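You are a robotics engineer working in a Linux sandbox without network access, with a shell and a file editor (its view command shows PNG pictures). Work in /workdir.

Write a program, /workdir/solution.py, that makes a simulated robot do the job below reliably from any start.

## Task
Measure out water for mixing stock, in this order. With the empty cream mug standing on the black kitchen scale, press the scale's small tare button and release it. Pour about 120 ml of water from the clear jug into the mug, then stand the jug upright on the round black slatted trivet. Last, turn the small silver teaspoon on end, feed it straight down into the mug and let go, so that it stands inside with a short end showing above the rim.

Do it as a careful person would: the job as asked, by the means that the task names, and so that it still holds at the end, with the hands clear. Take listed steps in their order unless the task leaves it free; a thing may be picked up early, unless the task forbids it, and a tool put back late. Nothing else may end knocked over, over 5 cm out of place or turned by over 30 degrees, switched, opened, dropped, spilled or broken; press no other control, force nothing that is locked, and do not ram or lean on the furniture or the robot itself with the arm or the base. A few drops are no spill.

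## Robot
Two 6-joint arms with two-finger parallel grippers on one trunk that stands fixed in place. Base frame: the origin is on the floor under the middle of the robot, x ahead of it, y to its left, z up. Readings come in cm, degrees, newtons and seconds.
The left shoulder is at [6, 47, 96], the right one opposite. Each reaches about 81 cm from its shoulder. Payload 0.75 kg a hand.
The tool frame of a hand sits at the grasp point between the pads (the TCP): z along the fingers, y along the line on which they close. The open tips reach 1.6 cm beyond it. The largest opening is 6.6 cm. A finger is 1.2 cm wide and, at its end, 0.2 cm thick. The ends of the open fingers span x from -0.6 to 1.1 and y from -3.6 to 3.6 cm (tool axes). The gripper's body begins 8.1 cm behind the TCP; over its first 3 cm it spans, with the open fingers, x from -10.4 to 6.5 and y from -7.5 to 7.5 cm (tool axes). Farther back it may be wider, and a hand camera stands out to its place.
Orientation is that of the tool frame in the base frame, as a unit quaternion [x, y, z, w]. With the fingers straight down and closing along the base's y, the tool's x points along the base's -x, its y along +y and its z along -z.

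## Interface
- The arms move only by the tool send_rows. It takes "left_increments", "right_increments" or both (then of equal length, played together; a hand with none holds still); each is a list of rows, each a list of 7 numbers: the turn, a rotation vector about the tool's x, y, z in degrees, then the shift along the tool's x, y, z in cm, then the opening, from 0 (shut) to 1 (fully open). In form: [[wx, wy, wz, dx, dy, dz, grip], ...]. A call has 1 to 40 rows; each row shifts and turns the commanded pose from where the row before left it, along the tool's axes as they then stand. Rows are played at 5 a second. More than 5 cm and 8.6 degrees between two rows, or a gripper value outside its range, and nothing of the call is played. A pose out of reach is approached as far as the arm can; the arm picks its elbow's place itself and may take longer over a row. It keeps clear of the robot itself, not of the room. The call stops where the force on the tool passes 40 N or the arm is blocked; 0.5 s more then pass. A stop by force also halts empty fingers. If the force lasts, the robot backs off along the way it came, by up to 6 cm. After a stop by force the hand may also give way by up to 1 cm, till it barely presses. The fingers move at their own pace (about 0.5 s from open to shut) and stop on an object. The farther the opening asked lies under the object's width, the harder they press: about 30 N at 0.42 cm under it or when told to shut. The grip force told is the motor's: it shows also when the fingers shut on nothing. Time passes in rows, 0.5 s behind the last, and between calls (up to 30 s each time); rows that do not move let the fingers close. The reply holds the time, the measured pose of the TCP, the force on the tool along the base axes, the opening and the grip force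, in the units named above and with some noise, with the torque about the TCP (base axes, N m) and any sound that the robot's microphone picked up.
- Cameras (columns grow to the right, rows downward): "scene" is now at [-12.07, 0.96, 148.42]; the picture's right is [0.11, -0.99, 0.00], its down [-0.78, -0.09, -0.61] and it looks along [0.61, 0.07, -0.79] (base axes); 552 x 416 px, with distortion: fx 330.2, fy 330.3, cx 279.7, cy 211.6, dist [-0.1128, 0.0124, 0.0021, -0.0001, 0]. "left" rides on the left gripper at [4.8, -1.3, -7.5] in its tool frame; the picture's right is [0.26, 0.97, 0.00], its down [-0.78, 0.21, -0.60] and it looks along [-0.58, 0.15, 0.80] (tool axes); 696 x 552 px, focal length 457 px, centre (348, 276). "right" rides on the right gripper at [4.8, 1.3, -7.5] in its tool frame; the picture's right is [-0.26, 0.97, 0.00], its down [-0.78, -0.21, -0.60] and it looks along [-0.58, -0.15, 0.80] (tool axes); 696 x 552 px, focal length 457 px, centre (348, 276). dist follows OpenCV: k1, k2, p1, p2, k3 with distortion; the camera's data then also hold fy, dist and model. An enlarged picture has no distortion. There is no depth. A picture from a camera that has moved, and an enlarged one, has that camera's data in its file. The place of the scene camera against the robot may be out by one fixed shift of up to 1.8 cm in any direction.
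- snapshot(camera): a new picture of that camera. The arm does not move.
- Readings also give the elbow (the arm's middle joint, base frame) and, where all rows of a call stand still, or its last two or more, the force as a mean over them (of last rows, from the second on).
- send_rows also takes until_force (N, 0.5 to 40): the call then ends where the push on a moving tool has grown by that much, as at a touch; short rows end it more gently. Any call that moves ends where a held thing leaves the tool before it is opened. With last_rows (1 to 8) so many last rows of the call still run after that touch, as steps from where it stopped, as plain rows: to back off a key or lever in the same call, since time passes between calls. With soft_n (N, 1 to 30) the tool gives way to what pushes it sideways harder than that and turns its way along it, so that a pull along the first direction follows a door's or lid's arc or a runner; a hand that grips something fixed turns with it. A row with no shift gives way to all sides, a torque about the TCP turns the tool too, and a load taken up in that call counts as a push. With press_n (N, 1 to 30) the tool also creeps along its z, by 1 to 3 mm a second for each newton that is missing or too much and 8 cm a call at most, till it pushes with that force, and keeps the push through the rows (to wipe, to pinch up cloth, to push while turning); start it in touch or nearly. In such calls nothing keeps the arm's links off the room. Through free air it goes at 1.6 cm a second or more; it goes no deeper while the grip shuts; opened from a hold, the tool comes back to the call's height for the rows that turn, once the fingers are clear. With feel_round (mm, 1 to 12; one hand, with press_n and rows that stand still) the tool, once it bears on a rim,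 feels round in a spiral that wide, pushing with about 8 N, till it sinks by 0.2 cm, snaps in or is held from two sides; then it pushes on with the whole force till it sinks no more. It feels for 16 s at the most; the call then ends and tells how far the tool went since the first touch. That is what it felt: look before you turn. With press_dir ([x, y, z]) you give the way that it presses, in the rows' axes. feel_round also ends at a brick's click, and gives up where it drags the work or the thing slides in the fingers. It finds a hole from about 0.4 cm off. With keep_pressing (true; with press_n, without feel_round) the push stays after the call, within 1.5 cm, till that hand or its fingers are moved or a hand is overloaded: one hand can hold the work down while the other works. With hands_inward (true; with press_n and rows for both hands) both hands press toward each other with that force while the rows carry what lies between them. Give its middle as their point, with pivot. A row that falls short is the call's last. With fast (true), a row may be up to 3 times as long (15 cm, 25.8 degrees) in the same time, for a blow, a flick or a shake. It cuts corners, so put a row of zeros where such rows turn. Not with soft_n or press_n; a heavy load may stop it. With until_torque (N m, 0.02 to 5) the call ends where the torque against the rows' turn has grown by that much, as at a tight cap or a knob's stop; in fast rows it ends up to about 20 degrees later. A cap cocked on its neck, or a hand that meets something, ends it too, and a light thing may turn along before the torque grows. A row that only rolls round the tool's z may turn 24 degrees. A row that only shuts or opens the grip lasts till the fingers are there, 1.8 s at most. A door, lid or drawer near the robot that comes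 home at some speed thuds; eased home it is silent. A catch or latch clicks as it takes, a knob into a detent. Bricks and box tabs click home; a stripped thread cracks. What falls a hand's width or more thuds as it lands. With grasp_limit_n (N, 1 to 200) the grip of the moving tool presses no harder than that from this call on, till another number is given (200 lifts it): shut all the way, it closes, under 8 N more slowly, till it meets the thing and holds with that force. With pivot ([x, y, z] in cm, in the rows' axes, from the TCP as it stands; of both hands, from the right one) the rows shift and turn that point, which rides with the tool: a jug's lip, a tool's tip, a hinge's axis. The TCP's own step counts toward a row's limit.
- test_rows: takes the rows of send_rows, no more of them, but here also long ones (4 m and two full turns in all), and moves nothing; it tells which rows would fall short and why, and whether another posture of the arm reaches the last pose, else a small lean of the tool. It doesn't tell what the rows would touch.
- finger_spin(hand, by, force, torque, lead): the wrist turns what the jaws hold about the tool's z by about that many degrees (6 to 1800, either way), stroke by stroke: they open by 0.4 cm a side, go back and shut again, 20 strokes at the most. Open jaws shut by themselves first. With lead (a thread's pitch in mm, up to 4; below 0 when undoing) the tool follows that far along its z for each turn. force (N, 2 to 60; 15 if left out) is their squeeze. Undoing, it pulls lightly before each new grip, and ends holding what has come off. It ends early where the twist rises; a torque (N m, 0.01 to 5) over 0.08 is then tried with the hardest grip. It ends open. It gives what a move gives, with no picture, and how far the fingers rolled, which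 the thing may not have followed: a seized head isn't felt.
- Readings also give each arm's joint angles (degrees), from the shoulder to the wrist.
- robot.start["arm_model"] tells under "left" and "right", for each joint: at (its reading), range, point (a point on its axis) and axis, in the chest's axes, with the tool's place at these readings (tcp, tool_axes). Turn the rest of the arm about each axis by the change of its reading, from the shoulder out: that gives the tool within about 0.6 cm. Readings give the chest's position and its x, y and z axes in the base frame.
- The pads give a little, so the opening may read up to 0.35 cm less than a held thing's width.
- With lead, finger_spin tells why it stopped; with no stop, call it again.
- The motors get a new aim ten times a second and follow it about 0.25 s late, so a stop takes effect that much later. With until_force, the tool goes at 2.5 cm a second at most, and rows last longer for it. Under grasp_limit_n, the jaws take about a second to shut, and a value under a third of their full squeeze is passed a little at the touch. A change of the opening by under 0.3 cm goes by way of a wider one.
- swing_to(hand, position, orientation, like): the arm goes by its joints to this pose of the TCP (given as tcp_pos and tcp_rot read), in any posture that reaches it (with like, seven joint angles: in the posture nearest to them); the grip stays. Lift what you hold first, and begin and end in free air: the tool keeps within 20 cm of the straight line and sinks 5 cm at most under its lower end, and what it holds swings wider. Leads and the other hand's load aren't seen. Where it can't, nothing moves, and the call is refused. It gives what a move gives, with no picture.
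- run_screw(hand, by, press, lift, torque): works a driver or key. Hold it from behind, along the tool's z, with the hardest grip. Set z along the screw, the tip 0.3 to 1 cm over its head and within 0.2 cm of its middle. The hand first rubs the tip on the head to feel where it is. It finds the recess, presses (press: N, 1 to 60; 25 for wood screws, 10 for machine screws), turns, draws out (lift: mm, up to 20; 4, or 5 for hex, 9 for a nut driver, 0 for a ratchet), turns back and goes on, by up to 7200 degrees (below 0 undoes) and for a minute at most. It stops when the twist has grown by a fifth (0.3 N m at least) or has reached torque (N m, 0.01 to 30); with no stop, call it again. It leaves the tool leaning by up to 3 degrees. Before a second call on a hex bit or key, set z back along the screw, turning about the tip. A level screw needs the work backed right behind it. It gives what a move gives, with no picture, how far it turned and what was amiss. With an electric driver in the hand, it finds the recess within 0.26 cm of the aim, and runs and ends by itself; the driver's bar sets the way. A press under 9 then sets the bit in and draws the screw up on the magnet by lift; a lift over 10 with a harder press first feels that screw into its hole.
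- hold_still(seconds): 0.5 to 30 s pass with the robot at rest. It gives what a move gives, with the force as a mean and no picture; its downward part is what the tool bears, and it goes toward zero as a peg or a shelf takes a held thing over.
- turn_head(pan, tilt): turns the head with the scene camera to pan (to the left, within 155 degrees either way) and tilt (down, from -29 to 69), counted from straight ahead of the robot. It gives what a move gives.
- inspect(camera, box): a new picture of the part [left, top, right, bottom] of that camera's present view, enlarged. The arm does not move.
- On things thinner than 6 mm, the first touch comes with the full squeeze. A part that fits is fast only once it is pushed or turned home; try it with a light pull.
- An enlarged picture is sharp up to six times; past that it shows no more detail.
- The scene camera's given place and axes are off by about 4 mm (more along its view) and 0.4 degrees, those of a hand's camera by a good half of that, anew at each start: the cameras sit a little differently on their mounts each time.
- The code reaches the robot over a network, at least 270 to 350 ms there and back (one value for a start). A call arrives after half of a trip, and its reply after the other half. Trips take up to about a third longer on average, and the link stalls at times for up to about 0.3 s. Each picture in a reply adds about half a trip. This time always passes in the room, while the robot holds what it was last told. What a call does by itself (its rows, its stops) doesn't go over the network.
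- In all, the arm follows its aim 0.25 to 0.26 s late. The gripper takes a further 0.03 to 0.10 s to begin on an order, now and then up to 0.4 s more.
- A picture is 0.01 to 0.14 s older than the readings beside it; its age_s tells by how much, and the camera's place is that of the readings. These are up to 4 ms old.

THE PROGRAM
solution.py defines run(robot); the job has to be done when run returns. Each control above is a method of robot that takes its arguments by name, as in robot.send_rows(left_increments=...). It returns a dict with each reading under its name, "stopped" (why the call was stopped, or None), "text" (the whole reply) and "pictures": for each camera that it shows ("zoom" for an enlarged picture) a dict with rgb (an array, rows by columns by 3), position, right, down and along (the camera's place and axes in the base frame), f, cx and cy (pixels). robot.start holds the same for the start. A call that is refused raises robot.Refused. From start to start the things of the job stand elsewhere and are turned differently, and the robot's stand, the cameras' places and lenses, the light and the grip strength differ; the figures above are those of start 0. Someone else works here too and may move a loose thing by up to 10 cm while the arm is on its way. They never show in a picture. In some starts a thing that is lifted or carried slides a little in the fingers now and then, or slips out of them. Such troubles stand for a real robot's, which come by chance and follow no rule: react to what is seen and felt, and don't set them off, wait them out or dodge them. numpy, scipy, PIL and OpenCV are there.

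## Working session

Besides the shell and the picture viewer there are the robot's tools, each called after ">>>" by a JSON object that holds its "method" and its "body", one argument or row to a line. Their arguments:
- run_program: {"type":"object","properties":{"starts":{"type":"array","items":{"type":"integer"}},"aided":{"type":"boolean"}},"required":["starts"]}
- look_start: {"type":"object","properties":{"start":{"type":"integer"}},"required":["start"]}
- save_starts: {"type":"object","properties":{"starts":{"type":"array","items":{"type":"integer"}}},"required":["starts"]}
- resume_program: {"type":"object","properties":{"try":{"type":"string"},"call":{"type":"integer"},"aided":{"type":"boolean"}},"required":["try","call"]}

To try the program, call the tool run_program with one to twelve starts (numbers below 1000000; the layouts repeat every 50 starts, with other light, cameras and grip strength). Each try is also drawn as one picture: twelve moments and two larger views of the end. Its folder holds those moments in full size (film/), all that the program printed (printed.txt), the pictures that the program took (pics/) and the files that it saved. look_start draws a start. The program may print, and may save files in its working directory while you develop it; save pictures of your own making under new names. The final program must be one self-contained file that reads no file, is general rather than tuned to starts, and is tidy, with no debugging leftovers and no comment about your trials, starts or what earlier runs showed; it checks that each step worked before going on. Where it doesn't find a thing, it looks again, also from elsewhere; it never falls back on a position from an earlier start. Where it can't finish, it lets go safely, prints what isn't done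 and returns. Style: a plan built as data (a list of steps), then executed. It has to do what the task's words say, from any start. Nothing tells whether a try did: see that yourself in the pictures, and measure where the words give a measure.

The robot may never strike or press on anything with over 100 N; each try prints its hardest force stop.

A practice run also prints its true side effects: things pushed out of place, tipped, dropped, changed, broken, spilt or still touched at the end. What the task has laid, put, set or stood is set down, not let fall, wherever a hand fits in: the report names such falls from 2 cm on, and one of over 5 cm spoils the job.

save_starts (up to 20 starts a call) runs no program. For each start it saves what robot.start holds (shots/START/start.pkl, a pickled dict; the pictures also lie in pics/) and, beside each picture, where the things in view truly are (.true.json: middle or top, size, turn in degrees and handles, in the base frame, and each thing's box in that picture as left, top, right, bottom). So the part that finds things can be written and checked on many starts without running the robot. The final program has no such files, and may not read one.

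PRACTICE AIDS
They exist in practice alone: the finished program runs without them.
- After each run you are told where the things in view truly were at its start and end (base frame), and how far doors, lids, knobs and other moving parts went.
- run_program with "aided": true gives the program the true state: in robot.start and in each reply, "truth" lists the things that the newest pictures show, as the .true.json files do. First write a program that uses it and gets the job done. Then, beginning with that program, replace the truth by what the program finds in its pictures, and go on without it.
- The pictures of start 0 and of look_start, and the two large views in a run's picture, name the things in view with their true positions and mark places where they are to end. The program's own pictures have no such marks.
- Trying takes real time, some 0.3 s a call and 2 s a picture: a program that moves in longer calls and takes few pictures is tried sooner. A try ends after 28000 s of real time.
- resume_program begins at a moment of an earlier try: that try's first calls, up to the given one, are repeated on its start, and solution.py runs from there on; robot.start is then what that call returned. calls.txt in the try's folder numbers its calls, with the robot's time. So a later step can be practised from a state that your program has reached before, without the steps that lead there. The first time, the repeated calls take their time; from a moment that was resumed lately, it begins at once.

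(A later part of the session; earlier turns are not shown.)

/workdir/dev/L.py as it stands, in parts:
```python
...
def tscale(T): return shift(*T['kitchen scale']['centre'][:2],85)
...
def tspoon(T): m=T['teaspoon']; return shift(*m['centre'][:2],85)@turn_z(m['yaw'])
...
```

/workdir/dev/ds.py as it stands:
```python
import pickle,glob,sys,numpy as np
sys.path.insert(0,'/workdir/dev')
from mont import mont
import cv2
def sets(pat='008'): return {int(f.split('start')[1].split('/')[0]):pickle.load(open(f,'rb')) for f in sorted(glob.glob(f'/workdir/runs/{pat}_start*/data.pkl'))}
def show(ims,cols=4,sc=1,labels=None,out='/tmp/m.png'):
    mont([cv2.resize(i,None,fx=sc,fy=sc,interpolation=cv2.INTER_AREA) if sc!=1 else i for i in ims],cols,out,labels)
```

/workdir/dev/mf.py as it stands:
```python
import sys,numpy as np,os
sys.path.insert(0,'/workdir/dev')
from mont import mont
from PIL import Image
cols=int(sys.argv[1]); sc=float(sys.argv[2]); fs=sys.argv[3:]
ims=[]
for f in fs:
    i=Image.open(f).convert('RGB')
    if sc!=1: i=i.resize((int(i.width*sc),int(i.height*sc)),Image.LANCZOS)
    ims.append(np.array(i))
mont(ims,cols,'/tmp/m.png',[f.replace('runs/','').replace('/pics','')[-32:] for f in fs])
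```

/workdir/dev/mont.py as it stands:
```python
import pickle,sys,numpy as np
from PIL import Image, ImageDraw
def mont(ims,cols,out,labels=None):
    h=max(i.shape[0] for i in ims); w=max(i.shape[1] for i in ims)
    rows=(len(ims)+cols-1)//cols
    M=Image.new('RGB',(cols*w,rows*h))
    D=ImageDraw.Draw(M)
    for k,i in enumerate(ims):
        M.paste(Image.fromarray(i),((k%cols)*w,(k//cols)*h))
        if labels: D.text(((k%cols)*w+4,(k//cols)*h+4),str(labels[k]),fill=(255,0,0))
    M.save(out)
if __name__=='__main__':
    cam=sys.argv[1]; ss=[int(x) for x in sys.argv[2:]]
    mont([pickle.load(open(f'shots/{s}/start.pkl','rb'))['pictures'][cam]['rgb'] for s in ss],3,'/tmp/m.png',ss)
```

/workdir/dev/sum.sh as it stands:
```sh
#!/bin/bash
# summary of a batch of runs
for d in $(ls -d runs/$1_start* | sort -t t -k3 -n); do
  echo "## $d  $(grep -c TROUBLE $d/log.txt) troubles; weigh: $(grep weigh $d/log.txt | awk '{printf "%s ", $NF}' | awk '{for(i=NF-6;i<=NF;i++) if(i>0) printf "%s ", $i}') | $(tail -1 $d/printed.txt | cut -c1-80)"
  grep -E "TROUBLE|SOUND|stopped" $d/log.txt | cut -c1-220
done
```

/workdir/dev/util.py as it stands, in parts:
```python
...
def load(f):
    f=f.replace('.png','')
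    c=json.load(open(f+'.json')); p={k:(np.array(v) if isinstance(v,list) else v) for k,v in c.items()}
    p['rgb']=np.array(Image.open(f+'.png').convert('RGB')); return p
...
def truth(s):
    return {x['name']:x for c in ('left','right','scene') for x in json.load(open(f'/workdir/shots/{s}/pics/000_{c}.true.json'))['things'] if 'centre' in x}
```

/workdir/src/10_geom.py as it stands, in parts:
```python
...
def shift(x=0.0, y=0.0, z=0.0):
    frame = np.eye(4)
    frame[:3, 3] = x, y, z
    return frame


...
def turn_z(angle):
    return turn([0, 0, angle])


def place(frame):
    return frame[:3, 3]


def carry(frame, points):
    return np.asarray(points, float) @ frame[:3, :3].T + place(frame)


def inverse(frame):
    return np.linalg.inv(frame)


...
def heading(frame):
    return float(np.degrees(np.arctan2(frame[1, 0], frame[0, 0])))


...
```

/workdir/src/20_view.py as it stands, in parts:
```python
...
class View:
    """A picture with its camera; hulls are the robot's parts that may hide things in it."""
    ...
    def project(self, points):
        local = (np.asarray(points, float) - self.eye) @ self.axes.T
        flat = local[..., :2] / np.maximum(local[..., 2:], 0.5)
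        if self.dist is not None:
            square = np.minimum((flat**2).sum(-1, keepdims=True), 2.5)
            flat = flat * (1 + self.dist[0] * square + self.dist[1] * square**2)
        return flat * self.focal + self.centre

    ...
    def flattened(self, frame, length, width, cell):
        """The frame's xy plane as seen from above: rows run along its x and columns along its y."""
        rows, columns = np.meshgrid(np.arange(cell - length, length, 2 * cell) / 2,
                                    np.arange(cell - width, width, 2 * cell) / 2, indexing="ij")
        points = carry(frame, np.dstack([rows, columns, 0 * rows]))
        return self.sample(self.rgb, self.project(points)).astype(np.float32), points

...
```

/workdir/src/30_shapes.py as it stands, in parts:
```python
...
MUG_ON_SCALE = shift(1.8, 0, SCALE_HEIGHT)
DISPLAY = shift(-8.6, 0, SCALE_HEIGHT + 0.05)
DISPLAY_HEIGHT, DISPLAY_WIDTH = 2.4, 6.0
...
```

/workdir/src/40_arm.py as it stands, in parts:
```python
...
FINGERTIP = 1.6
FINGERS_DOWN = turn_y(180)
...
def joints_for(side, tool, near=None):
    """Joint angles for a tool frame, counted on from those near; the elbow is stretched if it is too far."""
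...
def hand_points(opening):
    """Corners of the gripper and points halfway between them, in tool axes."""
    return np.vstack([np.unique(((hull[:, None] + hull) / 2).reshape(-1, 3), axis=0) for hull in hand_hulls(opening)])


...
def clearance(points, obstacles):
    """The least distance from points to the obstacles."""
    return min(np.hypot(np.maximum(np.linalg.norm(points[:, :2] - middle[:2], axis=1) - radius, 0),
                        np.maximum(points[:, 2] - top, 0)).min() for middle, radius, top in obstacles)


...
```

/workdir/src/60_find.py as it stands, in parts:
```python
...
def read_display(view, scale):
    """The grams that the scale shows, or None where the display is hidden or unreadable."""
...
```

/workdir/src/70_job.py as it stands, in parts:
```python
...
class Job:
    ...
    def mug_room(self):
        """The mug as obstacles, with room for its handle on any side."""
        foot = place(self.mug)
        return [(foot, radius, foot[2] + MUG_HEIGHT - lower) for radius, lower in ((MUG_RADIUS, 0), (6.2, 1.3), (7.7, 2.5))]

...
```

```bash
cd /workdir && dev/sum.sh 012 | grep -v "was not found"; for s in 1 6; do echo "## $s"; sed -n '/=== stand the teasp/,$p' runs/012_start$s/log.txt | cut -c1-240; done
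```

```text
## runs/012_start0  0 troubles; weigh: 116 116 117 121 126 126 150  | Done, with 126 g of water in the mug.
## runs/012_start1  0 troubles; weigh: 116 118 119 123 122 122 146  | Done, with 122 g of water in the mug.
## runs/012_start2  0 troubles; weigh: 117 120 120 122 120 120 144  | Done, with 120 g of water in the mug.
## runs/012_start3  1 troubles; weigh: 113 118 120 119 119 119 143  | Done, with 119 g of water in the mug.
[163 222.6]   left rows 40 pos [30.79, 27.63, 90.87] F [2.2, -1.9, 6.4] w 0.0 q [37.9, 0.8, 0.0, 119.4, 0.2, 62.2, -30.5] stopped in row 2 (left hand): the held thing left the tool; the commanded pose is now the measured
[163 222.6] TROUBLE the left arm was stopped: stopped in row 2 (left hand): the held thing left the tool; the commanded pose is now the measured one
## runs/012_start4  6 troubles; weigh: 111 114 116 118 120 120 120  | Not done: pick up the teaspoon; stand the teaspoon in the mug
[185 262.2] TROUBLE the scale's display cannot be read
## runs/012_start5  6 troubles; weigh: 114 116 118 119 123 120 120  | Not done: pick up the teaspoon; stand the teaspoon in the mug
[169 246.2] TROUBLE the scale's display cannot be read
## runs/012_start6  0 troubles; weigh: 111 115 116 121 121 121 145  | Done, with 121 g of water in the mug.
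## runs/012_start8  0 troubles; weigh: 113 116 118 120 120 120 144  | Done, with 120 g of water in the mug.
## runs/012_start9  0 troubles; weigh: 114 117 118 123 123 123 147  | Done, with 123 g of water in the mug.
## runs/012_start10  2 troubles; weigh: 120 120 123 122 122 122 146  | Done, with 122 g of water in the mug.
[147 187.2] TROUBLE the fingers missed the teaspoon
[157 207.1] TROUBLE the teaspoon is not seen in the hand
## runs/012_start14  1 troubles; weigh: 113 114 118 120 119 119 143  | Done, with 119 g of water in the mug.
[ 15  27.5] TROUBLE the hand's camera does not show the thing where it was
## runs/012_start38  0 troubles; weigh: 116 120 120 122 120 120 144  | Done, with 120 g of water in the mug.
## 1
[140 192.6] === stand the teaspoon in the mug
[141 192.6] weigh 122
[142 202.0]   left rows 40 pos [36.04, 7.55, 112.46] F [1.2, -1.7, 5.9] w 0.79 q [34.8, 3.0, 0.0, 113.6, 111.2, 55.2, 54.9]  
[143 203.2]   left rows 2 pos [36.14, 7.32, 110.38] F [1.7, 0.3, 4.8] w 0.79 q [34.8, 5.3, 0.0, 114.9, 113.0, 56.6, 53.1]  
[144 203.2] fit#37 mug m=0.53 at [36.   6.5 86.8] yaw 0 lean 0 moved [-0.1 -0.   0. ] [0. 0. 0.]  | mug:[35.8, 4.6, 91.5] yaw -90.0 tilt 0 z [86.8, 96.3]
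[145 203.2] fit#38 spoon m=0.42 at [ 35.    5.3 105.3] yaw 108 lean 87 moved [-1.2 -0.7 -0.4] [-2.3 -3.5  0.3] ctr [ 34.9   6.  105.4] | teaspoon:[35.3, 6.2, 104.2] yaw 40.0 tilt 88 z [97.1, 111.2]
[146 205.9]   left rows 2 pos [36.93, 7.99, 110.37] F [-11.5, 5.9, 0.1] w 0.82 q [32.5, 7.7, 0.0, 113.7, 113.1, 62.5, 52.1]  
[147 206.9]   left rows 1 pos [37.41, 8.15, 110.72] F [-11.1, 6.1, 0.2] w 0.82 q [31.9, 8.0, 0.0, 112.8, 112.7, 62.8, 52.3]  
[148 208.0]   left rows 1 pos [37.36, 8.1, 110.74] F [-8.7, 5.2, 0.4] w 0.82 q [31.9, 8.2, 0.0, 112.7, 112.7, 63.2, 52.0]  
[149 208.0] fit#39 mug m=0.47 at [36.1  6.5 86.8] yaw 0 lean 0 moved [0. 0. 0.] [0. 0. 0.]  | mug:[35.8, 4.6, 91.5] yaw -90.0 tilt 0 z [86.8, 96.3]
[150 208.0] fit#40 spoon m=0.48 at [ 35.9   5.7 105.7] yaw 140 lean 90 moved [-0.3 -0.1 -0.1] [-0.1 -0.3  0.2] ctr [ 35.9   6.4 105.7] | teaspoon:[36.5, 6.6, 104.6] yaw -20.0 tilt 92 z [97.6, 111.7]
[151 211.9]   left rows 8 pos [37.51, 7.96, 106.82] F [2.4, -1.5, 5.7] w 0.79 q [31.9, 13.0, 0.0, 115.0, 115.7, 66.5, 44.2]  
[152 214.6]   left rows 9 pos [37.56, 8.18, 100.61] F [1.1, -1.2, 10.4] w 0.82 q [31.8, 21.3, 0.0, 118.2, 120.6, 72.2, 33.2]  
[153 215.6]   left rows 1 pos [37.53, 8.22, 100.6] F [-7.9, 2.3, 13.9] w 0.82 q [31.7, 21.5, 0.0, 118.2, 120.6, 72.7, 33.0]  
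[154 217.3]   left rows 3 pos [37.46, 8.26, 99.21] F [1.3, -0.7, 6.0] w 3.0 q [31.6, 22.7, 0.0, 118.4, 119.8, 72.2, 32.8]  
[155 219.5]   left rows 7 pos [37.27, 16.98, 99.93] F [10.5, -5.8, -7.7] w 3.0 q [18.4, 16.2, 0.0, 127.2, 108.6, 79.7, 35.5]  
[156 227.5]   left rows 36 pos [27.72, 45.4, 117.02] F [2.2, -1.6, -6.6] w 3.0 q [3.1, -22.8, 0.0, 91.3, 1.3, 111.5, 3.8]  
[157 227.5] weigh 146
## 6
[157 213.9] === stand the teaspoon in the mug
[158 213.9] weigh 121
[159 220.0]   left rows 24 pos [46.19, 12.27, 112.85] F [2.7, -2.4, 5.2] w 0.83 q [21.1, 14.4, 0.0, 97.0, 100.7, 65.9, 64.4]  
[160 221.5]   left rows 3 pos [46.38, 12.24, 110.47] F [2.2, -2.6, 6.4] w 0.83 q [21.1, 16.4, 0.0, 98.6, 101.8, 66.4, 62.7]  
[161 221.5] fit#40 mug m=0.49 at [46.4 11.3 86.8] yaw -0 lean 0 moved [-0. -0.  0.] [0. 0. 0.]  | mug:[45.8, 9.7, 91.5] yaw -90.0 tilt 0 z [86.8, 96.3]
[162 221.5] fit#41 spoon m=0.42 at [ 45.5   9.1 105.3] yaw 110 lean 87 moved [-0.9 -1.8 -0.4] [-2.8 -3.   0.6] ctr [ 45.4   9.8 105.4] | teaspoon:[45.7, 10.3, 104.1] yaw 17.0 tilt 88 z [97.0, 111.3]
[163 224.4]   left rows 3 pos [47.13, 14.0, 110.12] F [-16.5, 3.7, -0.8] w 0.83 q [18.0, 19.2, 0.0, 97.0, 101.9, 73.4, 61.7]  
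[164 225.5]   left rows 1 pos [47.41, 14.02, 110.69] F [-15.1, 2.9, -2.2] w 0.83 q [17.8, 19.4, 0.0, 95.9, 101.9, 73.5, 61.7]  
[165 225.5] fit#42 mug m=0.49 at [46.4 11.3 86.8] yaw -0 lean 0 moved [-0. -0.  0.] [0. 0. 0.]  | mug:[45.8, 9.7, 91.5] yaw -90.0 tilt 0 z [86.8, 96.3]
[166 225.5] fit#43 spoon m=0.46 at [ 46.6  10.5 105.8] yaw -64 lean 90 moved [ 0.1 -0.1  0. ] [-0.8  0.1 -0.1] ctr [ 46.5  11.2 105.7] | teaspoon:[46.8, 11.6, 104.6] yaw -7.0 tilt 91 z [97.4, 111.7]
[167 229.5]   left rows 8 pos [47.55, 14.04, 106.95] F [1.7, -2.0, 4.5] w 0.83 q [17.6, 23.2, 0.0, 97.6, 102.6, 75.3, 55.8]  
[168 232.2]   left rows 9 pos [47.39, 14.08, 100.56] F [-1.7, 0.6, 9.8] w 0.83 q [17.6, 30.3, 0.0, 100.6, 105.4, 78.4, 45.7]  
[169 233.4]   left rows 2 pos [47.38, 14.08, 100.43] F [5.0, -1.8, 12.5] w 0.85 q [17.6, 30.5, 0.0, 100.6, 105.6, 78.6, 45.4]  
[170 235.1]   left rows 3 pos [47.27, 14.08, 99.3] F [2.7, -0.6, 7.2] w 3.03 q [17.6, 31.4, 0.0, 101.0, 105.1, 78.3, 45.4]  
[171 237.3]   left rows 7 pos [47.35, 22.98, 99.72] F [15.2, -2.8, -6.4] w 3.03 q [5.7, 28.0, 0.0, 105.5, 96.3, 86.4, 47.5]  
[172 244.7]   left rows 33 pos [27.58, 45.3, 117.13] F [2.9, -1.7, -4.1] w 3.03 q [3.9, -23.1, 0.0, 91.2, 0.7, 111.7, 3.9]  
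[173 244.7] weigh 145
```

```bash
cd /workdir && python3 - <<'P'
import glob,re,os
for s,n in ((4,185),(5,169)):
    L=open(f'runs/012_start{s}/calls.txt').read().split('\n'); print(L[n-5:n+2])
    print(sorted(os.path.basename(f) for f in glob.glob(f'runs/012_start{s}/pics/*.png'))[-175:-150])
P
sed -n '/=== pick up/,/=== stand the teasp/p' runs/012_start10/log.txt | cut -c1-230; sed -n '/=== stand the teasp/,$p' runs/012_start10/log.txt | cut -c1-230 | head -16;  sed -n '/=== tare/,/=== turn/p' runs/012_start14/log.txt | grep fit | cut -c1-200
```

```text
['181 254.4 s send_rows', '182 262.2 s send_rows', '183 262.6 s inspect', '184 263.4 s inspect', '185 264.2 s inspect', '186 264.9 s inspect', '187 265.9 s inspect']
['144_zoom.png', '146_zoom.png', '147_zoom.png', '148_zoom.png', '149_zoom.png', '151_zoom.png', '152_zoom.png', '153_zoom.png', '154_zoom.png', '155_zoom.png', '159_zoom.png', '161_zoom.png', '164_zoom.png', '165_zoom.png', '173_zoom.png', '174_zoom.png', '175_zoom.png', '177_scene.png', '178_zoom.png', '179_zoom.png', '182_left.png', '187_left.png', '194_zoom.png', '197_zoom.png', '198_zoom.png']
['165 237.9 s send_rows', '166 246.2 s send_rows', '167 246.5 s inspect', '168 247.2 s inspect', '169 247.9 s inspect', '170 248.8 s inspect', '171 249.7 s inspect']
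['132_zoom.png', '133_zoom.png', '136_zoom.png', '137_zoom.png', '138_zoom.png', '139_zoom.png', '140_zoom.png', '141_zoom.png', '142_zoom.png', '143_zoom.png', '144_zoom.png', '146_zoom.png', '150_zoom.png', '152_zoom.png', '155_zoom.png', '156_zoom.png', '164_zoom.png', '165_zoom.png', '166_zoom.png', '168_scene.png', '169_zoom.png', '170_zoom.png', '173_left.png', '176_left.png', '182_zoom.png']
[131 156.9] === pick up the teaspoon
[132 156.9] fit#32 panel m=0.78 at [31.7  2.3 85. ] yaw 0 lean 0 moved [-0. -0.  0.] [ 0.  0. -0.]  | kitchen scale:[32.2, 2.0, 85.9] yaw -90.0 tilt 0 z [85.0, 86.8]
[133 156.9] fit#33 mug m=0.52 at [33.4  2.3 86.8] yaw 0 lean 0 moved [-0. -0.  0.] [0. 0. 0.]  | mug:[34.0, 0.2, 91.5] yaw -90.0 tilt 0 z [86.8, 96.3]
[137 160.7] fit#34 spoon m=0.71 at [35.6 34.3 85. ] yaw 176 lean 0 moved [0.7 0.2 0. ] [0.  0.  3.3] ctr [35.6 34.3 85.7] | teaspoon:[36.3, 34.1, 85.7] yaw 176.0 tilt 0 z [85.0, 86.4]
[138 171.4]   left rows 40 pos [40.52, 33.57, 99.65] F [0.8, -0.8, 5.4] w 4.5 q [26.3, 5.2, 0.0, 96.4, -9.6, 81.8, -156.5]  
[139 172.6]   left rows 2 pos [40.43, 33.58, 94.95] F [1.4, -0.5, 5.4] w 4.5 q [26.4, 7.4, 0.0, 102.8, -9.8, 73.3, -155.0]  
[140 173.6]   left rows 1 pos [40.36, 33.69, 94.49] F [2.0, -1.0, 4.7] w 4.5 q [26.4, 7.9, 0.0, 103.1, -10.1, 73.1, -154.5]  
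[141 173.6] fit#35 spoon m=0.70 at [35.8 33.6 84.7] yaw 178 lean 0 moved [ 0.2 -0.5 -0.3] [-0.2 -0.4  2.1] ctr [35.8 33.6 85.4] | teaspoon:[36.3, 34.1, 85.7] yaw 176.0 tilt 0 z [85.0, 86.4]
[142 176.3]   left rows 6 pos [40.44, 33.13, 89.37] F [1.9, -0.8, 4.0] w 4.5 q [26.7, 13.2, 0.0, 106.5, -9.8, 65.6, -151.0]  
[143 176.3] fit#36 spoon m=0.67 at [35.8 33.7 84.6] yaw 179 lean 1 moved [ 0.   0.2 -0.1] [-0.  -0.4  0.6] ctr [35.8 33.7 85.3] | teaspoon:[36.3, 34.1, 85.7] yaw 176.0 tilt 0 z [85.0, 86.4]
[144 178.4]   left rows 3 pos [40.42, 33.24, 87.28] F [0.3, -1.4, 5.3] w 2.6 q [26.6, 15.0, 0.0, 108.4, -10.3, 61.7, -149.8]  
[145 183.2]   left rows 20 pos [40.49, 33.23, 86.81] F [-0.8, -0.8, 8.5] w 2.57 q [26.6, 15.5, 0.0, 108.6, -10.4, 60.8, -149.7]  
[146 184.8]   left rows 3 pos [40.51, 33.31, 86.78] F [-4.3, 1.1, 4.1] w 0.18 q [26.5, 15.6, 0.0, 108.6, -10.4, 60.8, -149.5]  
[147 187.2]   left rows 8 pos [40.06, 33.57, 90.18] F [1.0, -0.5, -8.3] w 0.18 q [26.5, 12.8, 0.0, 105.4, -9.7, 69.1, -151.0]  
[147 187.2] TROUBLE the fingers missed the teaspoon
[147 187.2] === pick up the teaspoon
[147 187.2] === stand the teaspoon in the mug
[157 207.1] === pick up the teaspoon
[157 207.1] === stand the teaspoon in the mug
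[147 187.2] === stand the teaspoon in the mug
[148 187.2] weigh 122
[149 196.4]   left rows 40 pos [30.73, 6.8, 108.25] F [12.5, -8.7, 0.9] w 0.18 q [39.9, 1.0, 0.0, 105.4, 67.7, 54.2, -21.5]  
[150 202.0]   left rows 24 pos [32.72, 3.42, 112.96] F [1.3, -1.3, 5.5] w 0.18 q [48.3, -0.5, 0.0, 117.2, 133.0, 38.0, 38.9]  
[151 203.4]   left rows 3 pos [33.07, 3.14, 110.3] F [1.7, -0.9, 5.3] w 0.18 q [48.4, 2.3, 0.0, 118.7, 136.0, 39.8, 36.3]  
[152 204.5]   left rows 1 pos [32.95, 3.08, 110.36] F [-2.1, 0.1, 3.7] w 0.18 q [48.4, 2.4, 0.0, 118.7, 135.9, 40.3, 36.7]  
[153 204.5] fit#37 mug m=0.51 at [33.4  2.3 86.8] yaw 0 lean 0 moved [-0. -0.  0.] [0. 0. 0.]  | mug:[34.0, 0.2, 91.5] yaw -90.0 tilt 0 z [86.8, 96.3]
[154 204.5] fit#38 spoon m=0.41 at [ 32.8   1.2 105.5] yaw 99 lean 87 moved [-0.6 -0.6 -0.2] [ 1.  -3.4  0.2] ctr [ 32.7   1.9 105.5] | teaspoon:[32.5, 2.2, 105.2] yaw 132.0 tilt 94 z [98.0, 112.3]
[155 207.1]   left rows 2 pos [33.57, 3.64, 110.72] F [-0.1, -1.6, 6.3] w 0.18 q [47.5, 2.8, 0.0, 119.4, 139.1, 43.3, 34.1]  
[156 207.1] fit#39 mug m=0.52 at [33.4  2.3 86.8] yaw 0 lean 0 moved [-0. -0.  0.] [0. 0. 0.]  | mug:[34.0, 0.2, 91.5] yaw -90.0 tilt 0 z [86.8, 96.3]
[157 207.1] fit#40 spoon m=0.38 at [ 33.2   1.6 105.9] yaw 129 lean 89 moved [-0.2  0.  -0. ] [ 0.4 -0.3  0.4] ctr [ 33.2   2.3 105.9] | teaspoon:[33.2, 2.5, 105.5] yaw 146.0 tilt 95 z [98.4, 112.6]
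[157 207.1] TROUBLE the teaspoon is not seen in the hand
[157 207.1] === pick up the teaspoon
[157 207.1] === stand the teaspoon in the mug
[158 207.1] weigh 122
[159 210.9]   left rows 5 pos [33.62, 3.89, 111.14] F [1.5, -1.1, 5.9] w 0.18 q [47.4, 2.3, 0.0, 119.8, 140.1, 43.7, 33.3]  
[ 15  27.5] fit#4 panel m=0.41 at [38.8  8.  85.9] yaw -2 lean 3 moved [-0.8  1.5  0.4] [ 3.1 -1.5 -2.2]  | kitchen scale:[39.0, 7.0, 85.9] yaw -90.0 tilt 0 z [85.0, 86.8]
[ 19  38.3] fit#5 panel m=0.75 at [39.4  6.7 85. ] yaw 0 lean 0 moved [-0. -0.  0.] [0. 0. 0.]  | kitchen scale:[39.0, 7.0, 85.9] yaw -90.0 tilt 0 z [85.0, 86.8]
[ 20  38.3] fit#6 mug m=0.51 at [41.3  6.7 86.8] yaw 0 lean 0 moved [ 0.1 -0.   0. ] [0. 0. 0.]  | mug:[40.8, 5.2, 91.5] yaw -90.0 tilt 0 z [86.8, 96.3]
[ 21  38.3] fit#7 jug m=0.70 at [ 39.2 -23.7  85. ] yaw 107 lean 0 moved [ 0.1 -0.   0. ] [0. 0. 0.] ctr [ 38.7 -22.1  92.2] | water jug:[38.2, -22.0, 92.2] yaw 106.0 tilt 0 z [85.0, 99.5]
[ 22  38.3] fit#8 trivet m=0.83 at [63.3 -0.7 85. ] yaw -1 lean 0 moved [-0.1 -0.   0. ] [0. 0. 0.]  | trivet:[62.5, -0.4, 85.9] yaw -101.0 tilt 0 z [85.0, 86.8]
[ 27  51.6] fit#9 panel m=0.43 at [38.8  8.  85.9] yaw -2 lean 3 moved [-0.8  1.5  0.4] [ 2.9 -1.5 -2.1]  | kitchen scale:[39.0, 7.0, 85.9] yaw -90.0 tilt 0 z [85.0, 86.8]
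[ 30  55.3] fit#10 panel m=0.70 at [38.6  7.9 85.9] yaw -2 lean 4 moved [-0.3 -0.1 -0.1] [ 0.  -0.5 -0.2]  | kitchen scale:[39.0, 7.0, 85.9] yaw -90.0 tilt 0 z [85.0, 86.8]
[ 36  72.0] fit#11 panel m=0.75 at [39.4  6.8 85. ] yaw 0 lean 0 moved [ 0.  0. -0.] [0. 0. 0.]  | kitchen scale:[39.0, 7.0, 85.9] yaw -90.0 tilt 0 z [85.0, 86.8]
[ 37  72.0] fit#12 mug m=0.50 at [41.3  6.8 86.8] yaw 0 lean 0 moved [ 0.1 -0.   0. ] [0. 0. 0.]  | mug:[40.8, 5.2, 91.5] yaw -90.0 tilt 0 z [86.8, 96.3]
```

```bash
cd /workdir && sed -n '/=== pick up/,$p' runs/012_start3/log.txt | cut -c1-230 | head -36; sed -n '/=== pour/,/=== stand the jug/p' runs/012_start0/log.txt | cut -c1-130 | tail -22
```

```text
[143 191.1] === pick up the teaspoon
[144 191.1] fit#35 panel m=0.73 at [39.1  0.8 85. ] yaw -0 lean 0 moved [ 0.  0. -0.] [0. 0. 0.]  | kitchen scale:[39.0, 1.2, 85.9] yaw -90.0 tilt 0 z [85.0, 86.8]
[145 191.1] fit#36 mug m=0.53 at [40.9  0.8 86.8] yaw -0 lean 0 moved [-0.  0.  0.] [0. 0. 0.]  | mug:[40.8, -0.6, 91.5] yaw -90.0 tilt 0 z [86.8, 96.3]
[149 195.5] fit#37 spoon m=0.67 at [32.7 22.7 85. ] yaw -63 lean 0 moved [0.6 0.6 0. ] [ 0.   0.  -3.1] ctr [32.7 22.7 85.7] | teaspoon:[32.6, 23.1, 85.7] yaw -64.0 tilt 0 z [85.0, 86.4]
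[150 202.7]   left rows 20 pos [30.79, 26.81, 95.07] F [1.6, -1.8, 7.1] w 4.49 q [39.4, -3.6, 0.0, 115.7, -0.5, 67.6, -23.6]  
[151 203.7]   left rows 1 pos [30.62, 26.87, 94.54] F [1.7, -1.1, 7.0] w 4.49 q [39.4, -3.3, 0.0, 116.4, -0.3, 66.9, -23.6]  
[152 203.7] fit#38 spoon m=0.55 at [33.2 23.1 84.8] yaw -67 lean 0 moved [ 0.9  0.5 -0.2] [-0.4  0.2 -4.4] ctr [33.2 23.1 85.5] | teaspoon:[32.6, 23.1, 85.7] yaw -64.0 tilt 0 z [85.0, 86.4]
[153 206.6]   left rows 6 pos [31.2, 27.42, 89.29] F [1.1, -2.6, 7.9] w 4.49 q [37.8, 2.0, 0.0, 121.4, 0.1, 56.9, -29.8]  
[154 207.7]   left rows 1 pos [31.19, 27.64, 89.05] F [-10.2, 6.0, -1.2] w 4.49 q [37.1, 2.3, 0.0, 121.5, 0.8, 57.1, -30.9]  
[155 208.7]   left rows 1 pos [31.41, 27.52, 89.24] F [-10.3, 8.4, -1.5] w 4.49 q [37.2, 2.4, 0.0, 121.0, 0.6, 57.2, -30.7]  
[156 208.7] fit#39 spoon m=0.64 at [32.8 22.9 84.6] yaw -68 lean 1 moved [-0.4 -0.2 -0.2] [-0.   0.1 -0.9] ctr [32.8 22.9 85.3] | teaspoon:[32.6, 23.1, 85.7] yaw -64.0 tilt 0 z [85.0, 86.4]
[157 210.8]   left rows 2 pos [31.62, 26.73, 87.98] F [2.0, -1.0, 7.4] w 2.6 q [38.4, 4.4, 0.0, 121.3, -0.1, 54.2, -30.1]  
[158 211.8]   left rows 1 pos [31.0, 27.25, 87.25] F [2.0, -2.9, 5.3] w 2.6 q [38.2, 4.4, 0.0, 123.0, 0.2, 53.2, -30.5]  
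[159 216.7]   left rows 20 pos [31.04, 27.32, 86.59] F [-2.4, 1.1, 10.3] w 2.56 q [38.0, 5.2, 0.0, 123.5, 0.3, 51.8, -30.5]  
[160 218.3]   left rows 3 pos [31.13, 27.38, 86.55] F [2.7, -1.3, 10.2] w 0.8 q [37.9, 5.3, 0.0, 123.5, 0.2, 51.7, -30.5]  
[161 220.8]   left rows 8 pos [30.51, 27.8, 90.02] F [-1.2, -0.1, -10.6] w 0.78 q [37.9, 1.5, 0.0, 120.4, 0.2, 61.1, -30.5]  
[161 220.8] === stand the teaspoon in the mug
[162 220.8] weigh 119
[163 222.6]   left rows 40 pos [30.79, 27.63, 90.87] F [2.2, -1.9, 6.4] w 0.0 q [37.9, 0.8, 0.0, 119.4, 0.2, 62.2, -30.5] stopped in row 2 (left hand): the held thing left the tool; the commanded pose is now the measured one 
[163 222.6] TROUBLE the left arm was stopped: stopped in row 2 (left hand): the held thing left the tool; the commanded pose is now the measured one
[164 224.2]   left rows 3 pos [30.75, 27.64, 90.8] F [-0.1, 0.4, 5.2] w 3.51 q [37.9, 0.8, 0.0, 119.5, 0.2, 62.1, -30.5]  
[165 226.7]   left rows 8 pos [30.9, 27.55, 100.89] F [0.2, -0.3, -9.3] w 3.51 q [37.9, -4.3, 0.0, 104.9, 0.2, 83.9, -30.5]  
[166 230.5]   left rows 15 pos [27.91, 45.28, 116.76] F [0.9, -2.0, -9.8] w 3.51 q [3.3, -22.5, 0.0, 91.5, 1.4, 111.2, 3.6]  
[166 230.5] === pick up the teaspoon
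[167 230.5] fit#40 panel m=0.73 at [39.1  0.8 85. ] yaw -0 lean 0 moved [ 0.  0. -0.] [0. 0. 0.]  | kitchen scale:[39.0, 1.2, 85.9] yaw -90.0 tilt 0 z [85.0, 86.8]
[168 230.5] fit#41 mug m=0.53 at [40.9  0.8 86.8] yaw -0 lean 0 moved [-0.  0.  0.] [0. 0. 0.]  | mug:[40.8, -0.6, 91.5] yaw -90.0 tilt 0 z [86.8, 96.3]
[169 230.5] fit#42 spoon m=0.67 at [32.8 24.4 85. ] yaw -58 lean 0 moved [0.1 1.7 0. ] [0.  0.  4.8] ctr [32.8 24.4 85.7] | teaspoon:[32.7, 24.9, 85.7] yaw -58.0 tilt 0 z [85.0, 86.4]
[170 237.9]   left rows 20 pos [30.69, 28.32, 95.89] F [1.3, -1.9, 6.7] w 4.49 q [37.7, -6.9, 0.0, 117.7, -0.9, 67.6, -20.0]  
[171 239.1]   left rows 2 pos [30.53, 28.56, 94.51] F [2.2, -1.7, 8.2] w 4.49 q [37.2, -5.3, 0.0, 118.8, -0.5, 66.5, -21.2]  
[172 240.2]   left rows 1 pos [30.45, 28.51, 94.46] F [-1.2, 0.9, 2.5] w 4.49 q [37.0, -5.3, 0.0, 118.9, 0.1, 66.4, -21.3]  
[173 240.2] fit#43 spoon m=0.59 at [33.3 24.9 84.8] yaw -62 lean 0 moved [ 0.7  0.7 -0.2] [-0.2  0.  -3.9] ctr [33.3 24.9 85.5] | teaspoon:[32.7, 24.9, 85.7] yaw -58.0 tilt 0 z [85.0, 86.4]
[174 243.0]   left rows 6 pos [30.91, 28.85, 89.64] F [2.2, -3.0, 7.2] w 4.49 q [36.0, -0.4, 0.0, 123.6, 0.1, 56.9, -26.0]  
[175 244.1]   left rows 1 pos [31.02, 29.16, 89.19] F [-6.6, 2.5, 0.9] w 4.49 q [35.4, 0.3, 0.0, 123.7, 0.2, 56.8, -27.3]  
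[176 245.1]   left rows 1 pos [31.06, 29.1, 89.12] F [7.6, -5.9, 2.5] w 4.49 q [35.4, 0.3, 0.0, 123.9, 0.3, 56.2, -27.2]  
[177 245.1] fit#44 spoon m=0.66 at [32.9 24.7 84.6] yaw -63 lean 0 moved [-0.3 -0.2 -0.2] [-0.   0.1 -0.7] ctr [32.9 24.7 85.3] | teaspoon:[32.7, 24.9, 85.7] yaw -58.0 tilt 0 z [85.0, 86.4]
[178 247.2]   left rows 2 pos [31.02, 28.91, 88.13] F [3.0, -0.7, 6.7] w 2.6 q [35.8, 1.0, 0.0, 125.4, 0.2, 53.0, -27.0]  
[121 155.7] weigh 100
[122 155.7] weigh 103
[123 155.7] weigh 105
[124 155.7] weigh 108
[125 155.7] weigh 110
[126 155.7] weigh 112
[127 155.7] weigh 113
[128 160.8]   right rows 1 pos [38.4, -0.59, 111.97] F [-2.0, -5.1, -2.7] w 0.68 q [75.2, 29.0, 0.0, 71.4, -86.2, 78.0, 39.6]  
[129 160.8] weigh 117
[130 160.8] weigh 118
[131 162.7]   right rows 1 pos [38.4, -0.51, 111.92] F [-0.5, 1.0, -1.1] w 0.68 q [75.2, 29.0, 0.0, 71.4, -86.3, 77.7, 40.0]  
[132 162.7] weigh 120
[133 162.7] weigh 116
[134 164.6]   right rows 1 pos [38.41, -0.5, 111.88] F [0.8, 6.6, 0.1] w 0.68 q [75.2, 29.0, 0.0, 71.7, -86.8, 77.7, 39.9]  
[135 164.6] weigh 116
[136 164.6] weigh 117
[137 166.4]   right rows 1 pos [38.32, -0.48, 111.86] F [-4.4, -19.7, -7.1] w 0.68 q [75.3, 29.0, 0.0, 71.7, -86.8, 77.8, 39.1]  
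[138 166.4] weigh 121
[139 168.3]   right rows 3 pos [38.58, -1.53, 111.47] F [5.4, 23.4, -4.5] w 0.66 q [74.6, 26.7, 0.0, 74.9, -84.8, 76.2, 46.1]  
[141 170.6] weigh 126
[142 176.7]   right rows 24 pos [41.75, -18.6, 101.68] F [6.8, 14.7, -10.3] w 0.68 q [56.7, 2.3, 0.0, 127.0, -106.8, 48.5, 133.1] 
[142 176.7] === stand the jug on the trivet
```

```bash
cd /workdir && python3 dev/mf.py 4 0.8 runs/012_start10/fit036_spoon.jpg runs/012_start10/fit038_spoon.jpg runs/012_start10/fit040_spoon.jpg runs/012_start1/fit040_spoon.jpg runs/012_start6/fit043_spoon.jpg runs/012_start14/fit004_panel.jpg $(ls runs/012_start4/pics/*.png | sed -n '/198_zoom/,$p' | sed -n 4,5p)
```

```text
(no output)
```

View /tmp/m.png

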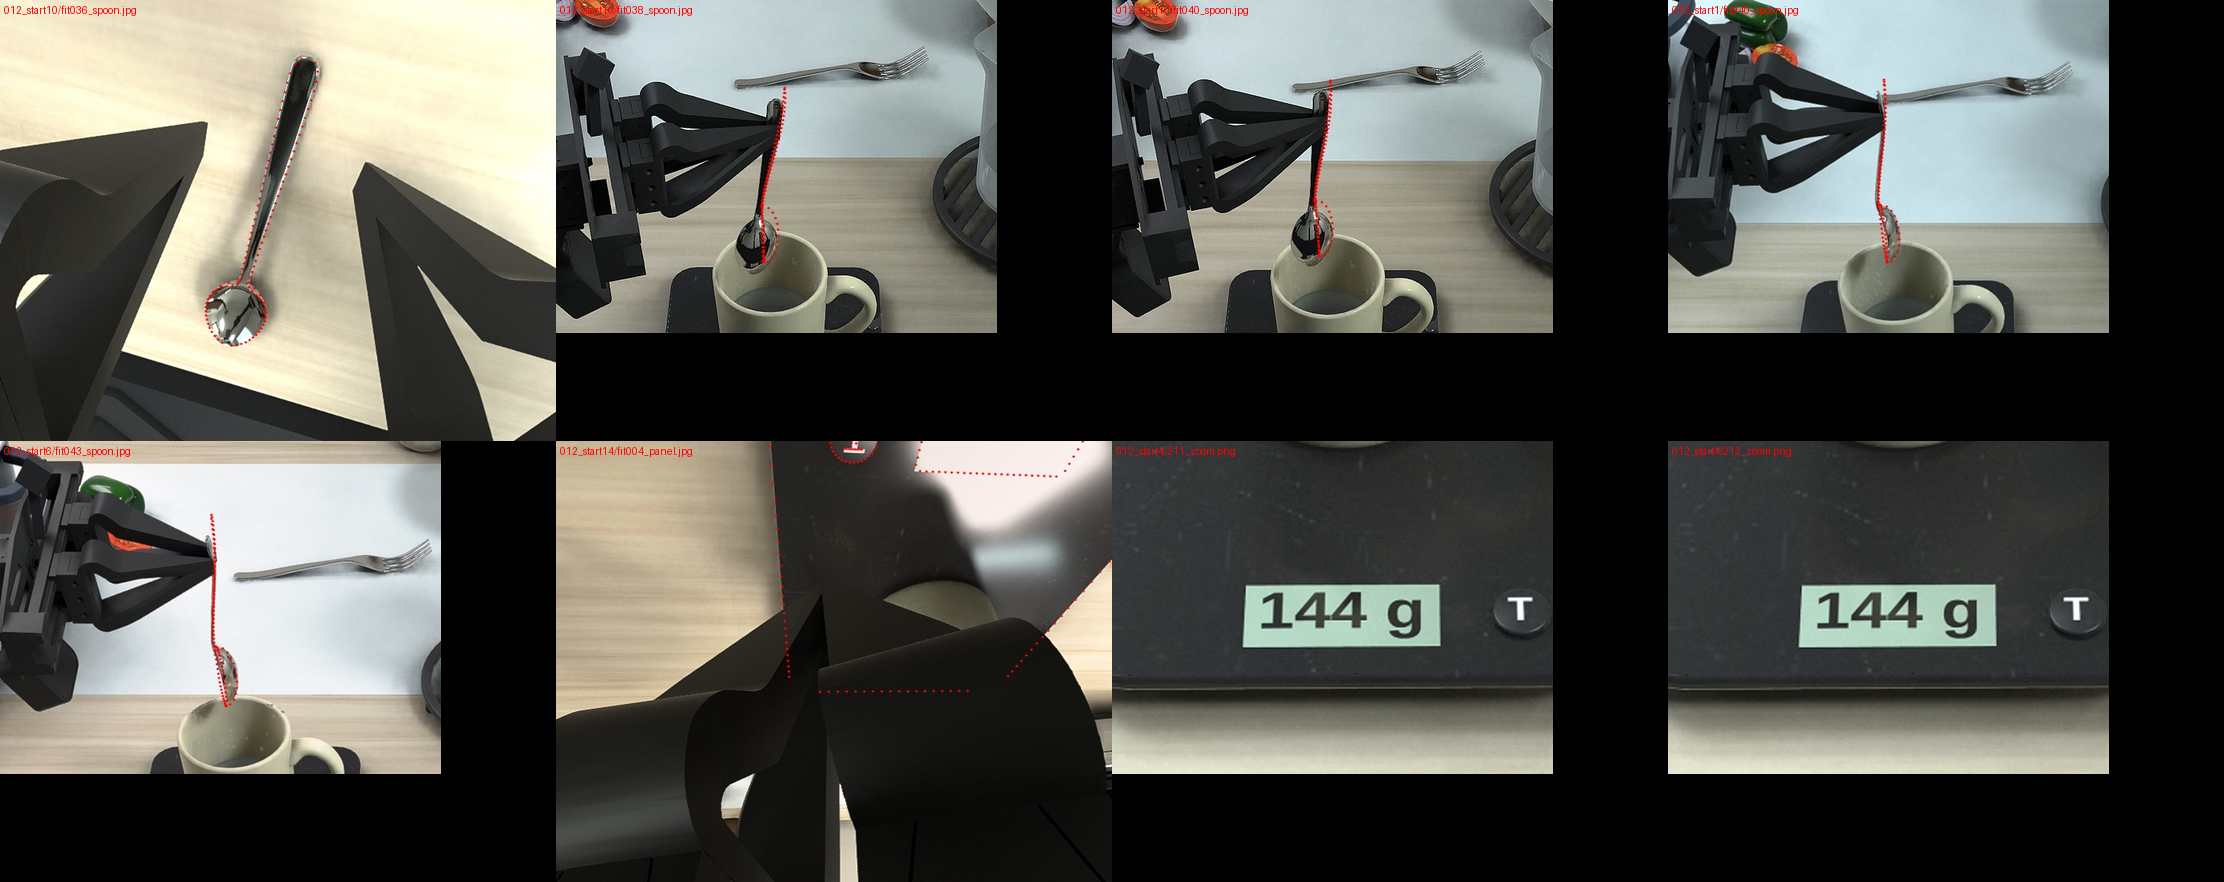

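```bash
cd /workdir && python3 - <<'P'
exec(open('/workdir/dev/L.py').read())
from dev.util import truth
class Jb(Job):
    def __init__(s): pass
for st in range(40):
    T=truth(st); j=Jb(); j.scale=tscale(T); j.mug=j.scale@MUG_ON_SCALE; sp=tspoon(T)
    tool=sp@shift(-5.1)@FINGERS_DOWN@shift(z=-FINGERTIP)
    q=joints_for('left',tool); pts=carry(tool,hand_points(3))
    k=T.get('heat knob'); hp=''
    if k:
        kx,ky=k['centre'][:2]
        pot=clearance(pts,[(np.array([kx+17,ky-0.8,0]),12.2,102.2)])
        d=np.stack([np.maximum(kx+1.3-pts[:,0],0),np.maximum(abs(pts[:,1]-ky)-13.7,0),np.maximum(pts[:,2]-92.4,0)],1)
        hp=f"pot {pot:.1f} plate {np.linalg.norm(d,axis=1).min():.1f} knob {np.linalg.norm(pts-k['centre'],axis=1).min()-2:.1f}"
    sc=carry(inverse(j.scale),pts); ds=np.stack([np.maximum(abs(sc[:,0])-11,0),np.maximum(abs(sc[:,1])-8.5,0),np.maximum(sc[:,2]-1.8,0)],1)
    print(st,place(sp)[:2],round(heading(sp)),q.round(),f"mug {clearance(pts,j.mug_room()):.1f} scale {np.linalg.norm(ds,axis=1).min():.1f}",hp)
P
```

```text
0 [27.6 39. ] -70 [ -9. -16. 147.  -0.  48.  61.] mug 16.8 scale 16.8 pot 19.1 plate 15.5 knob 13.7
1 [23.3 24.4] -61 [-51.  -9. 141.  -0.  48.  10.] mug 9.0 scale 9.6 
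2 [38.6 27.9] 151 [-30.  22.  98.  -0.  60. 179.] mug 3.4 scale 7.1 
3 [32.6 23.1] -64 [-38.   4. 126.  -0.  51.  26.] mug 10.4 scale 11.7 pot 20.1 plate 16.0 knob 15.6
4 [31.5 27.3] 77 [ -45.    9.  118.    0.   53. -122.] mug 9.9 scale 8.5 
5 [44.8 26.2] 146 [ -29.   33.   79.    0.   68. -175.] mug 0.0 scale 2.2 
6 [37.3 27.4] 5 [-37.   7. 121.   0.  52. -42.] mug 5.3 scale 4.3 
7 [40.5 29.7] -129 [-19.  18. 105.  -0.  57. 110.] mug 9.7 scale 12.4 
8 [35.9 23.8] 6 [-44.   9. 118.   0.  53. -50.] mug 3.0 scale 4.8 
9 [29.5 34.9] 21 [-37.  -9. 141.   0.  48. -58.] mug 14.2 scale 12.1 
10 [36.3 34.1] 176 [-21.  14. 111.  -0.  55. 163.] mug 17.1 scale 17.5 
11 [31.2 24.8] 96 [ -47.   14.  111.    0.   55. -143.] mug 6.1 scale 7.6 pot 19.6 plate 15.0 knob 15.2
12 [41.1 25.8] 136 [ -33.   27.   89.    0.   64. -169.] mug 8.0 scale 10.6 pot 10.8 plate 3.5 knob 11.8
13 [36.6 27.6] 31 [-40.   9. 119.   0.  53. -71.] mug 9.7 scale 10.2 
14 [29.  38.6] 156 [ -21.    1.  129.    0.   50. -177.] mug 15.0 scale 15.2 pot 17.4 plate 13.9 knob 11.7
15 [32.6 41.4] -69 [ -2.  -7. 138.  -0.  48.  67.] mug 16.8 scale 16.9 
16 [34.6 28.8] -43 [-31.   0. 130.  -0.  50.  12.] mug 15.5 scale 16.8 pot 18.0 plate 14.7 knob 13.5
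17 [37.3 39. ] 96 [ -22.    9.  118.    0.   53. -118.] mug 11.6 scale 12.5 pot 12.9 plate 9.0 knob 8.8
18 [44.2 17.6] -136 [-32.  33.  79.  -0.  68. 104.] mug 4.2 scale 7.8 
19 [34.5 30.2] 134 [ -33.   14.  110.    0.   56. -167.] mug 4.6 scale 7.9 
20 [28.5 43.6] 45 [-20. -16. 147.   0.  48. -65.] mug 13.6 scale 11.7 
21 [42.7 20.6] 127 [ -37.   35.   76.    0.   69. -164.] mug 0.0 scale 2.0 
22 [42.  29.8] 163 [-25.  26.  92.  -0.  62. 172.] mug 13.0 scale 12.7 
23 [37.4 33.7] -146 [-16.  13. 112.  -0.  55. 130.] mug 14.3 scale 15.3 
24 [35.  35.9] 64 [-30.   4. 126.   0.  51. -94.] mug 9.9 scale 10.6 pot 18.4 plate 13.7 knob 13.6
25 [37.7 21.9] -22 [-41.  11. 116.   0.  54. -19.] mug 7.0 scale 9.5 
26 [47.7 35.5] 98 [ -21.   27.   90.    0.   63. -119.] mug 8.7 scale 10.4 
27 [32.  44.2] 151 [ -10.    3.  126.    0.   51. -161.] mug 16.1 scale 16.6 
28 [34.3 32.1] -158 [-21.  11. 116.  -0.  54. 137.] mug 18.8 scale 19.6 pot 12.4 plate 8.6 knob 7.8
29 [28.4 20.4] 106 [ -53.   17.  106.    0.   57. -159.] mug 0.2 scale 2.8 pot 20.1 plate 13.3 knob 18.4
30 [46.3 27.6] 148 [ -26.   34.   77.    0.   69. -174.] mug 0.9 scale 3.0 
31 [38.8 31.8] -134 [-18.  15. 110.  -0.  56. 116.] mug 21.9 scale 22.5 pot 8.1 plate 5.0 knob 5.4
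32 [32.1 34.5] 99 [ -33.    5.  123.    0.   51. -132.] mug 7.4 scale 9.2 
33 [35.3 29.9] 61 [ -39.    9.  118.    0.   53. -100.] mug 9.1 scale 10.7 
34 [28.1 23. ] -170 [-40.  11. 116.  -0.  54. 130.] mug 3.3 scale 6.6 pot 14.8 plate 9.5 knob 11.6
35 [37.3 25. ] 88 [ -41.   20.  102.    0.   59. -129.] mug 0.0 scale 3.3 pot 15.9 plate 9.9 knob 14.2
36 [30.9 21.1] 115 [ -48.   19.  103.    0.   58. -163.] mug 0.5 scale 2.0 pot 21.6 plate 14.3 knob 18.7
37 [38.1 29.6] -41 [-26.   4. 125.  -0.  51.  15.] mug 15.0 scale 16.5 pot 21.5 plate 16.1 knob 16.3
38 [48.1 37.2] -156 [ -9.  30.  85.  -0.  65. 147.] mug 15.2 scale 15.4 
39 [33.2 38.1] -121 [ -9.   2. 128.  -0.  50. 112.] mug 11.5 scale 13.5 pot 9.3 plate 6.0 knob 6.6
```

```bash
cd /workdir && cat > dev/ocr.py <<'P'
exec(open('/workdir/dev/L.py').read())
from PIL import Image
import os
def runpics(d):
    F=pickle.load(open(d+'/fits.pkl','rb'))
    sc=[f for f in F if f['nm']=='panel' and f['spread'][0]==0]
    first=sc[0]['frame']; err=first[2,3]-85
    scale=shift(z=-(sc[-1]['frame'][2,3]-85))@sc[-1]['frame']
    for p in sorted(glob.glob(d+'/pics/*_zoom.json')):
        c=json.load(open(p))
        if c['f']<2000: continue
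        c['rgb']=np.array(Image.open(p[:-4]+'png').convert('RGB')); v=View(c); v.eye=sc[-1]['view']['eye']
        if np.linalg.norm(v.project(place(scale@DISPLAY))-v.size/2)>60: continue
        yield p,v,sc[-1]['frame']
if __name__=='__main__':
    W=Counter(); H=Counter()
    for d in ['runs/012_start4','runs/012_start0','runs/012_start38']:
        out=[]
        for p,view,scale in runpics(d):
            grey = view.flattened(scale @ DISPLAY @ turn_z(180), DISPLAY_HEIGHT - 0.2, DISPLAY_WIDTH - 0.3, 0.04)[0].mean(2)
            paper = cv2.morphologyEx(grey, cv2.MORPH_CLOSE, np.ones((21, 21))) + 1
            ink = 1 - grey / paper
            ink = np.clip(ink / np.percentile(ink, 97), 0, 1)
            for x,y,w,h,a in cv2.connectedComponentsWithStats((ink > 0.5).astype(np.uint8))[2][1:]:
                if a>40: W[int(w)]+=1; H[int(h)]+=1
            out.append(read_display(view,scale))
        print(out)
    print(sorted(W.items()),sorted(H.items()))
P
python3 dev/ocr.py
```

```text
[]
[0, 0, 0, 0, 0, 0, 0, 0, 0, 0, 0, 0, 0, 0, 2, 6, 8, 17, 19, 30, 34, 37, 48, 53, 57, 61, 64, 66, 73, 77, 79, 85, 87, 88, 94, 98, 100, 103, 105, 108, 110, 112, 113, 117, 118, 120, 116, 116, 117, 121, 126, 126, 150]
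[0, 0, 0, 0, 0, 0, 0, 0, 0, 0, 0, 2, 5, 8, 15, 16, 22, 26, 28, 39, 45, 49, 53, 56, 58, 66, 68, 76, 82, 86, 90, 93, 95, 98, 100, 102, 105, 106, 110, 111, 113, 115, 116, 120, 120, 122, 120, 120, None]
[(23, 38), (24, 40), (25, 46), (26, 70), (27, 86), (28, 19), (29, 5), (30, 1), (55, 1)] [(34, 2), (35, 65), (36, 27), (37, 14), (38, 53), (39, 75), (40, 16), (41, 48), (42, 6)]
```

```bash
cd /workdir && cat > dev/moves.py <<'P'
import re,sys,glob
for d in sorted(glob.glob(f'runs/{sys.argv[1]}_start*'),key=lambda s:int(s.split('start')[1])):
    last={}; step=''
    for l in open(d+'/log.txt'):
        if '===' in l: step=l.split('===')[1].strip()
        m=re.search(r'\| ([a-z ]+):\[([^\]]+)\] yaw (\S+) tilt (\S+)',l)
        if not m: continue
        n=m[1]; p=[float(x) for x in m[2].split(',')]
        if n in last and p[2]<last[n][2]+0.15 and p[2]>last[n][2]-0.15 and abs(p[0]-last[n][0])+abs(p[1]-last[n][1])>0.6 and float(m[4])<2:
            print(d[5:],l[:12],step,'|',n,last[n],'->',p,m[3])
        last[n]=p
P
python3 dev/moves.py 012; python3 dev/moves.py 011
```

```text
012_start0 [ 44  81.8]  turn the jug's handle towards the hand | water jug [24.8, -20.2, 92.2] -> [24.1, -22.8, 92.2] -102.0
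012_start2 [ 38  80.1]  turn the jug's handle towards the hand | water jug [34.1, -19.7, 92.2] -> [33.5, -20.0, 92.2] -107.0
012_start3 [ 43  75.7]  turn the jug's handle towards the hand | water jug [32.5, -26.1, 92.2] -> [32.9, -27.0, 92.2] -105.0
012_start3 [169 230.5]  pick up the teaspoon | teaspoon [32.6, 23.1, 85.7] -> [32.7, 24.9, 85.7] -58.0
012_start4 [ 46  85.2]  turn the jug's handle towards the hand | water jug [40.9, -20.9, 92.2] -> [40.3, -24.3, 92.2] -107.0
012_start5 [ 42  74.8]  turn the jug's handle towards the hand | water jug [38.4, -13.2, 92.2] -> [38.9, -13.9, 92.2] -106.0
012_start6 [ 38  71.4]  turn the jug's handle towards the hand | water jug [36.7, -20.8, 92.2] -> [37.2, -22.0, 92.2] -107.0
012_start14 [ 55 108.9]  turn the jug's handle towards the hand | water jug [38.2, -22.0, 92.2] -> [36.6, -25.0, 92.2] -109.0
011_start7 [ 45  89.0]  turn the jug's handle towards the hand | water jug [36.7, -21.7, 92.2] -> [35.2, -25.1, 92.2] -108.0
011_start14 [ 44  84.8]  turn the jug's handle towards the hand | water jug [38.2, -22.0, 92.2] -> [36.2, -25.2, 92.2] -107.0
011_start14 [223 302.6]  pick up the teaspoon | teaspoon [29.0, 38.6, 85.7] -> [28.3, 38.8, 85.7] 155.0
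011_start14 [253 353.6]  pick up the teaspoon | teaspoon [28.3, 38.8, 85.7] -> [27.7, 38.7, 85.7] 155.0
```

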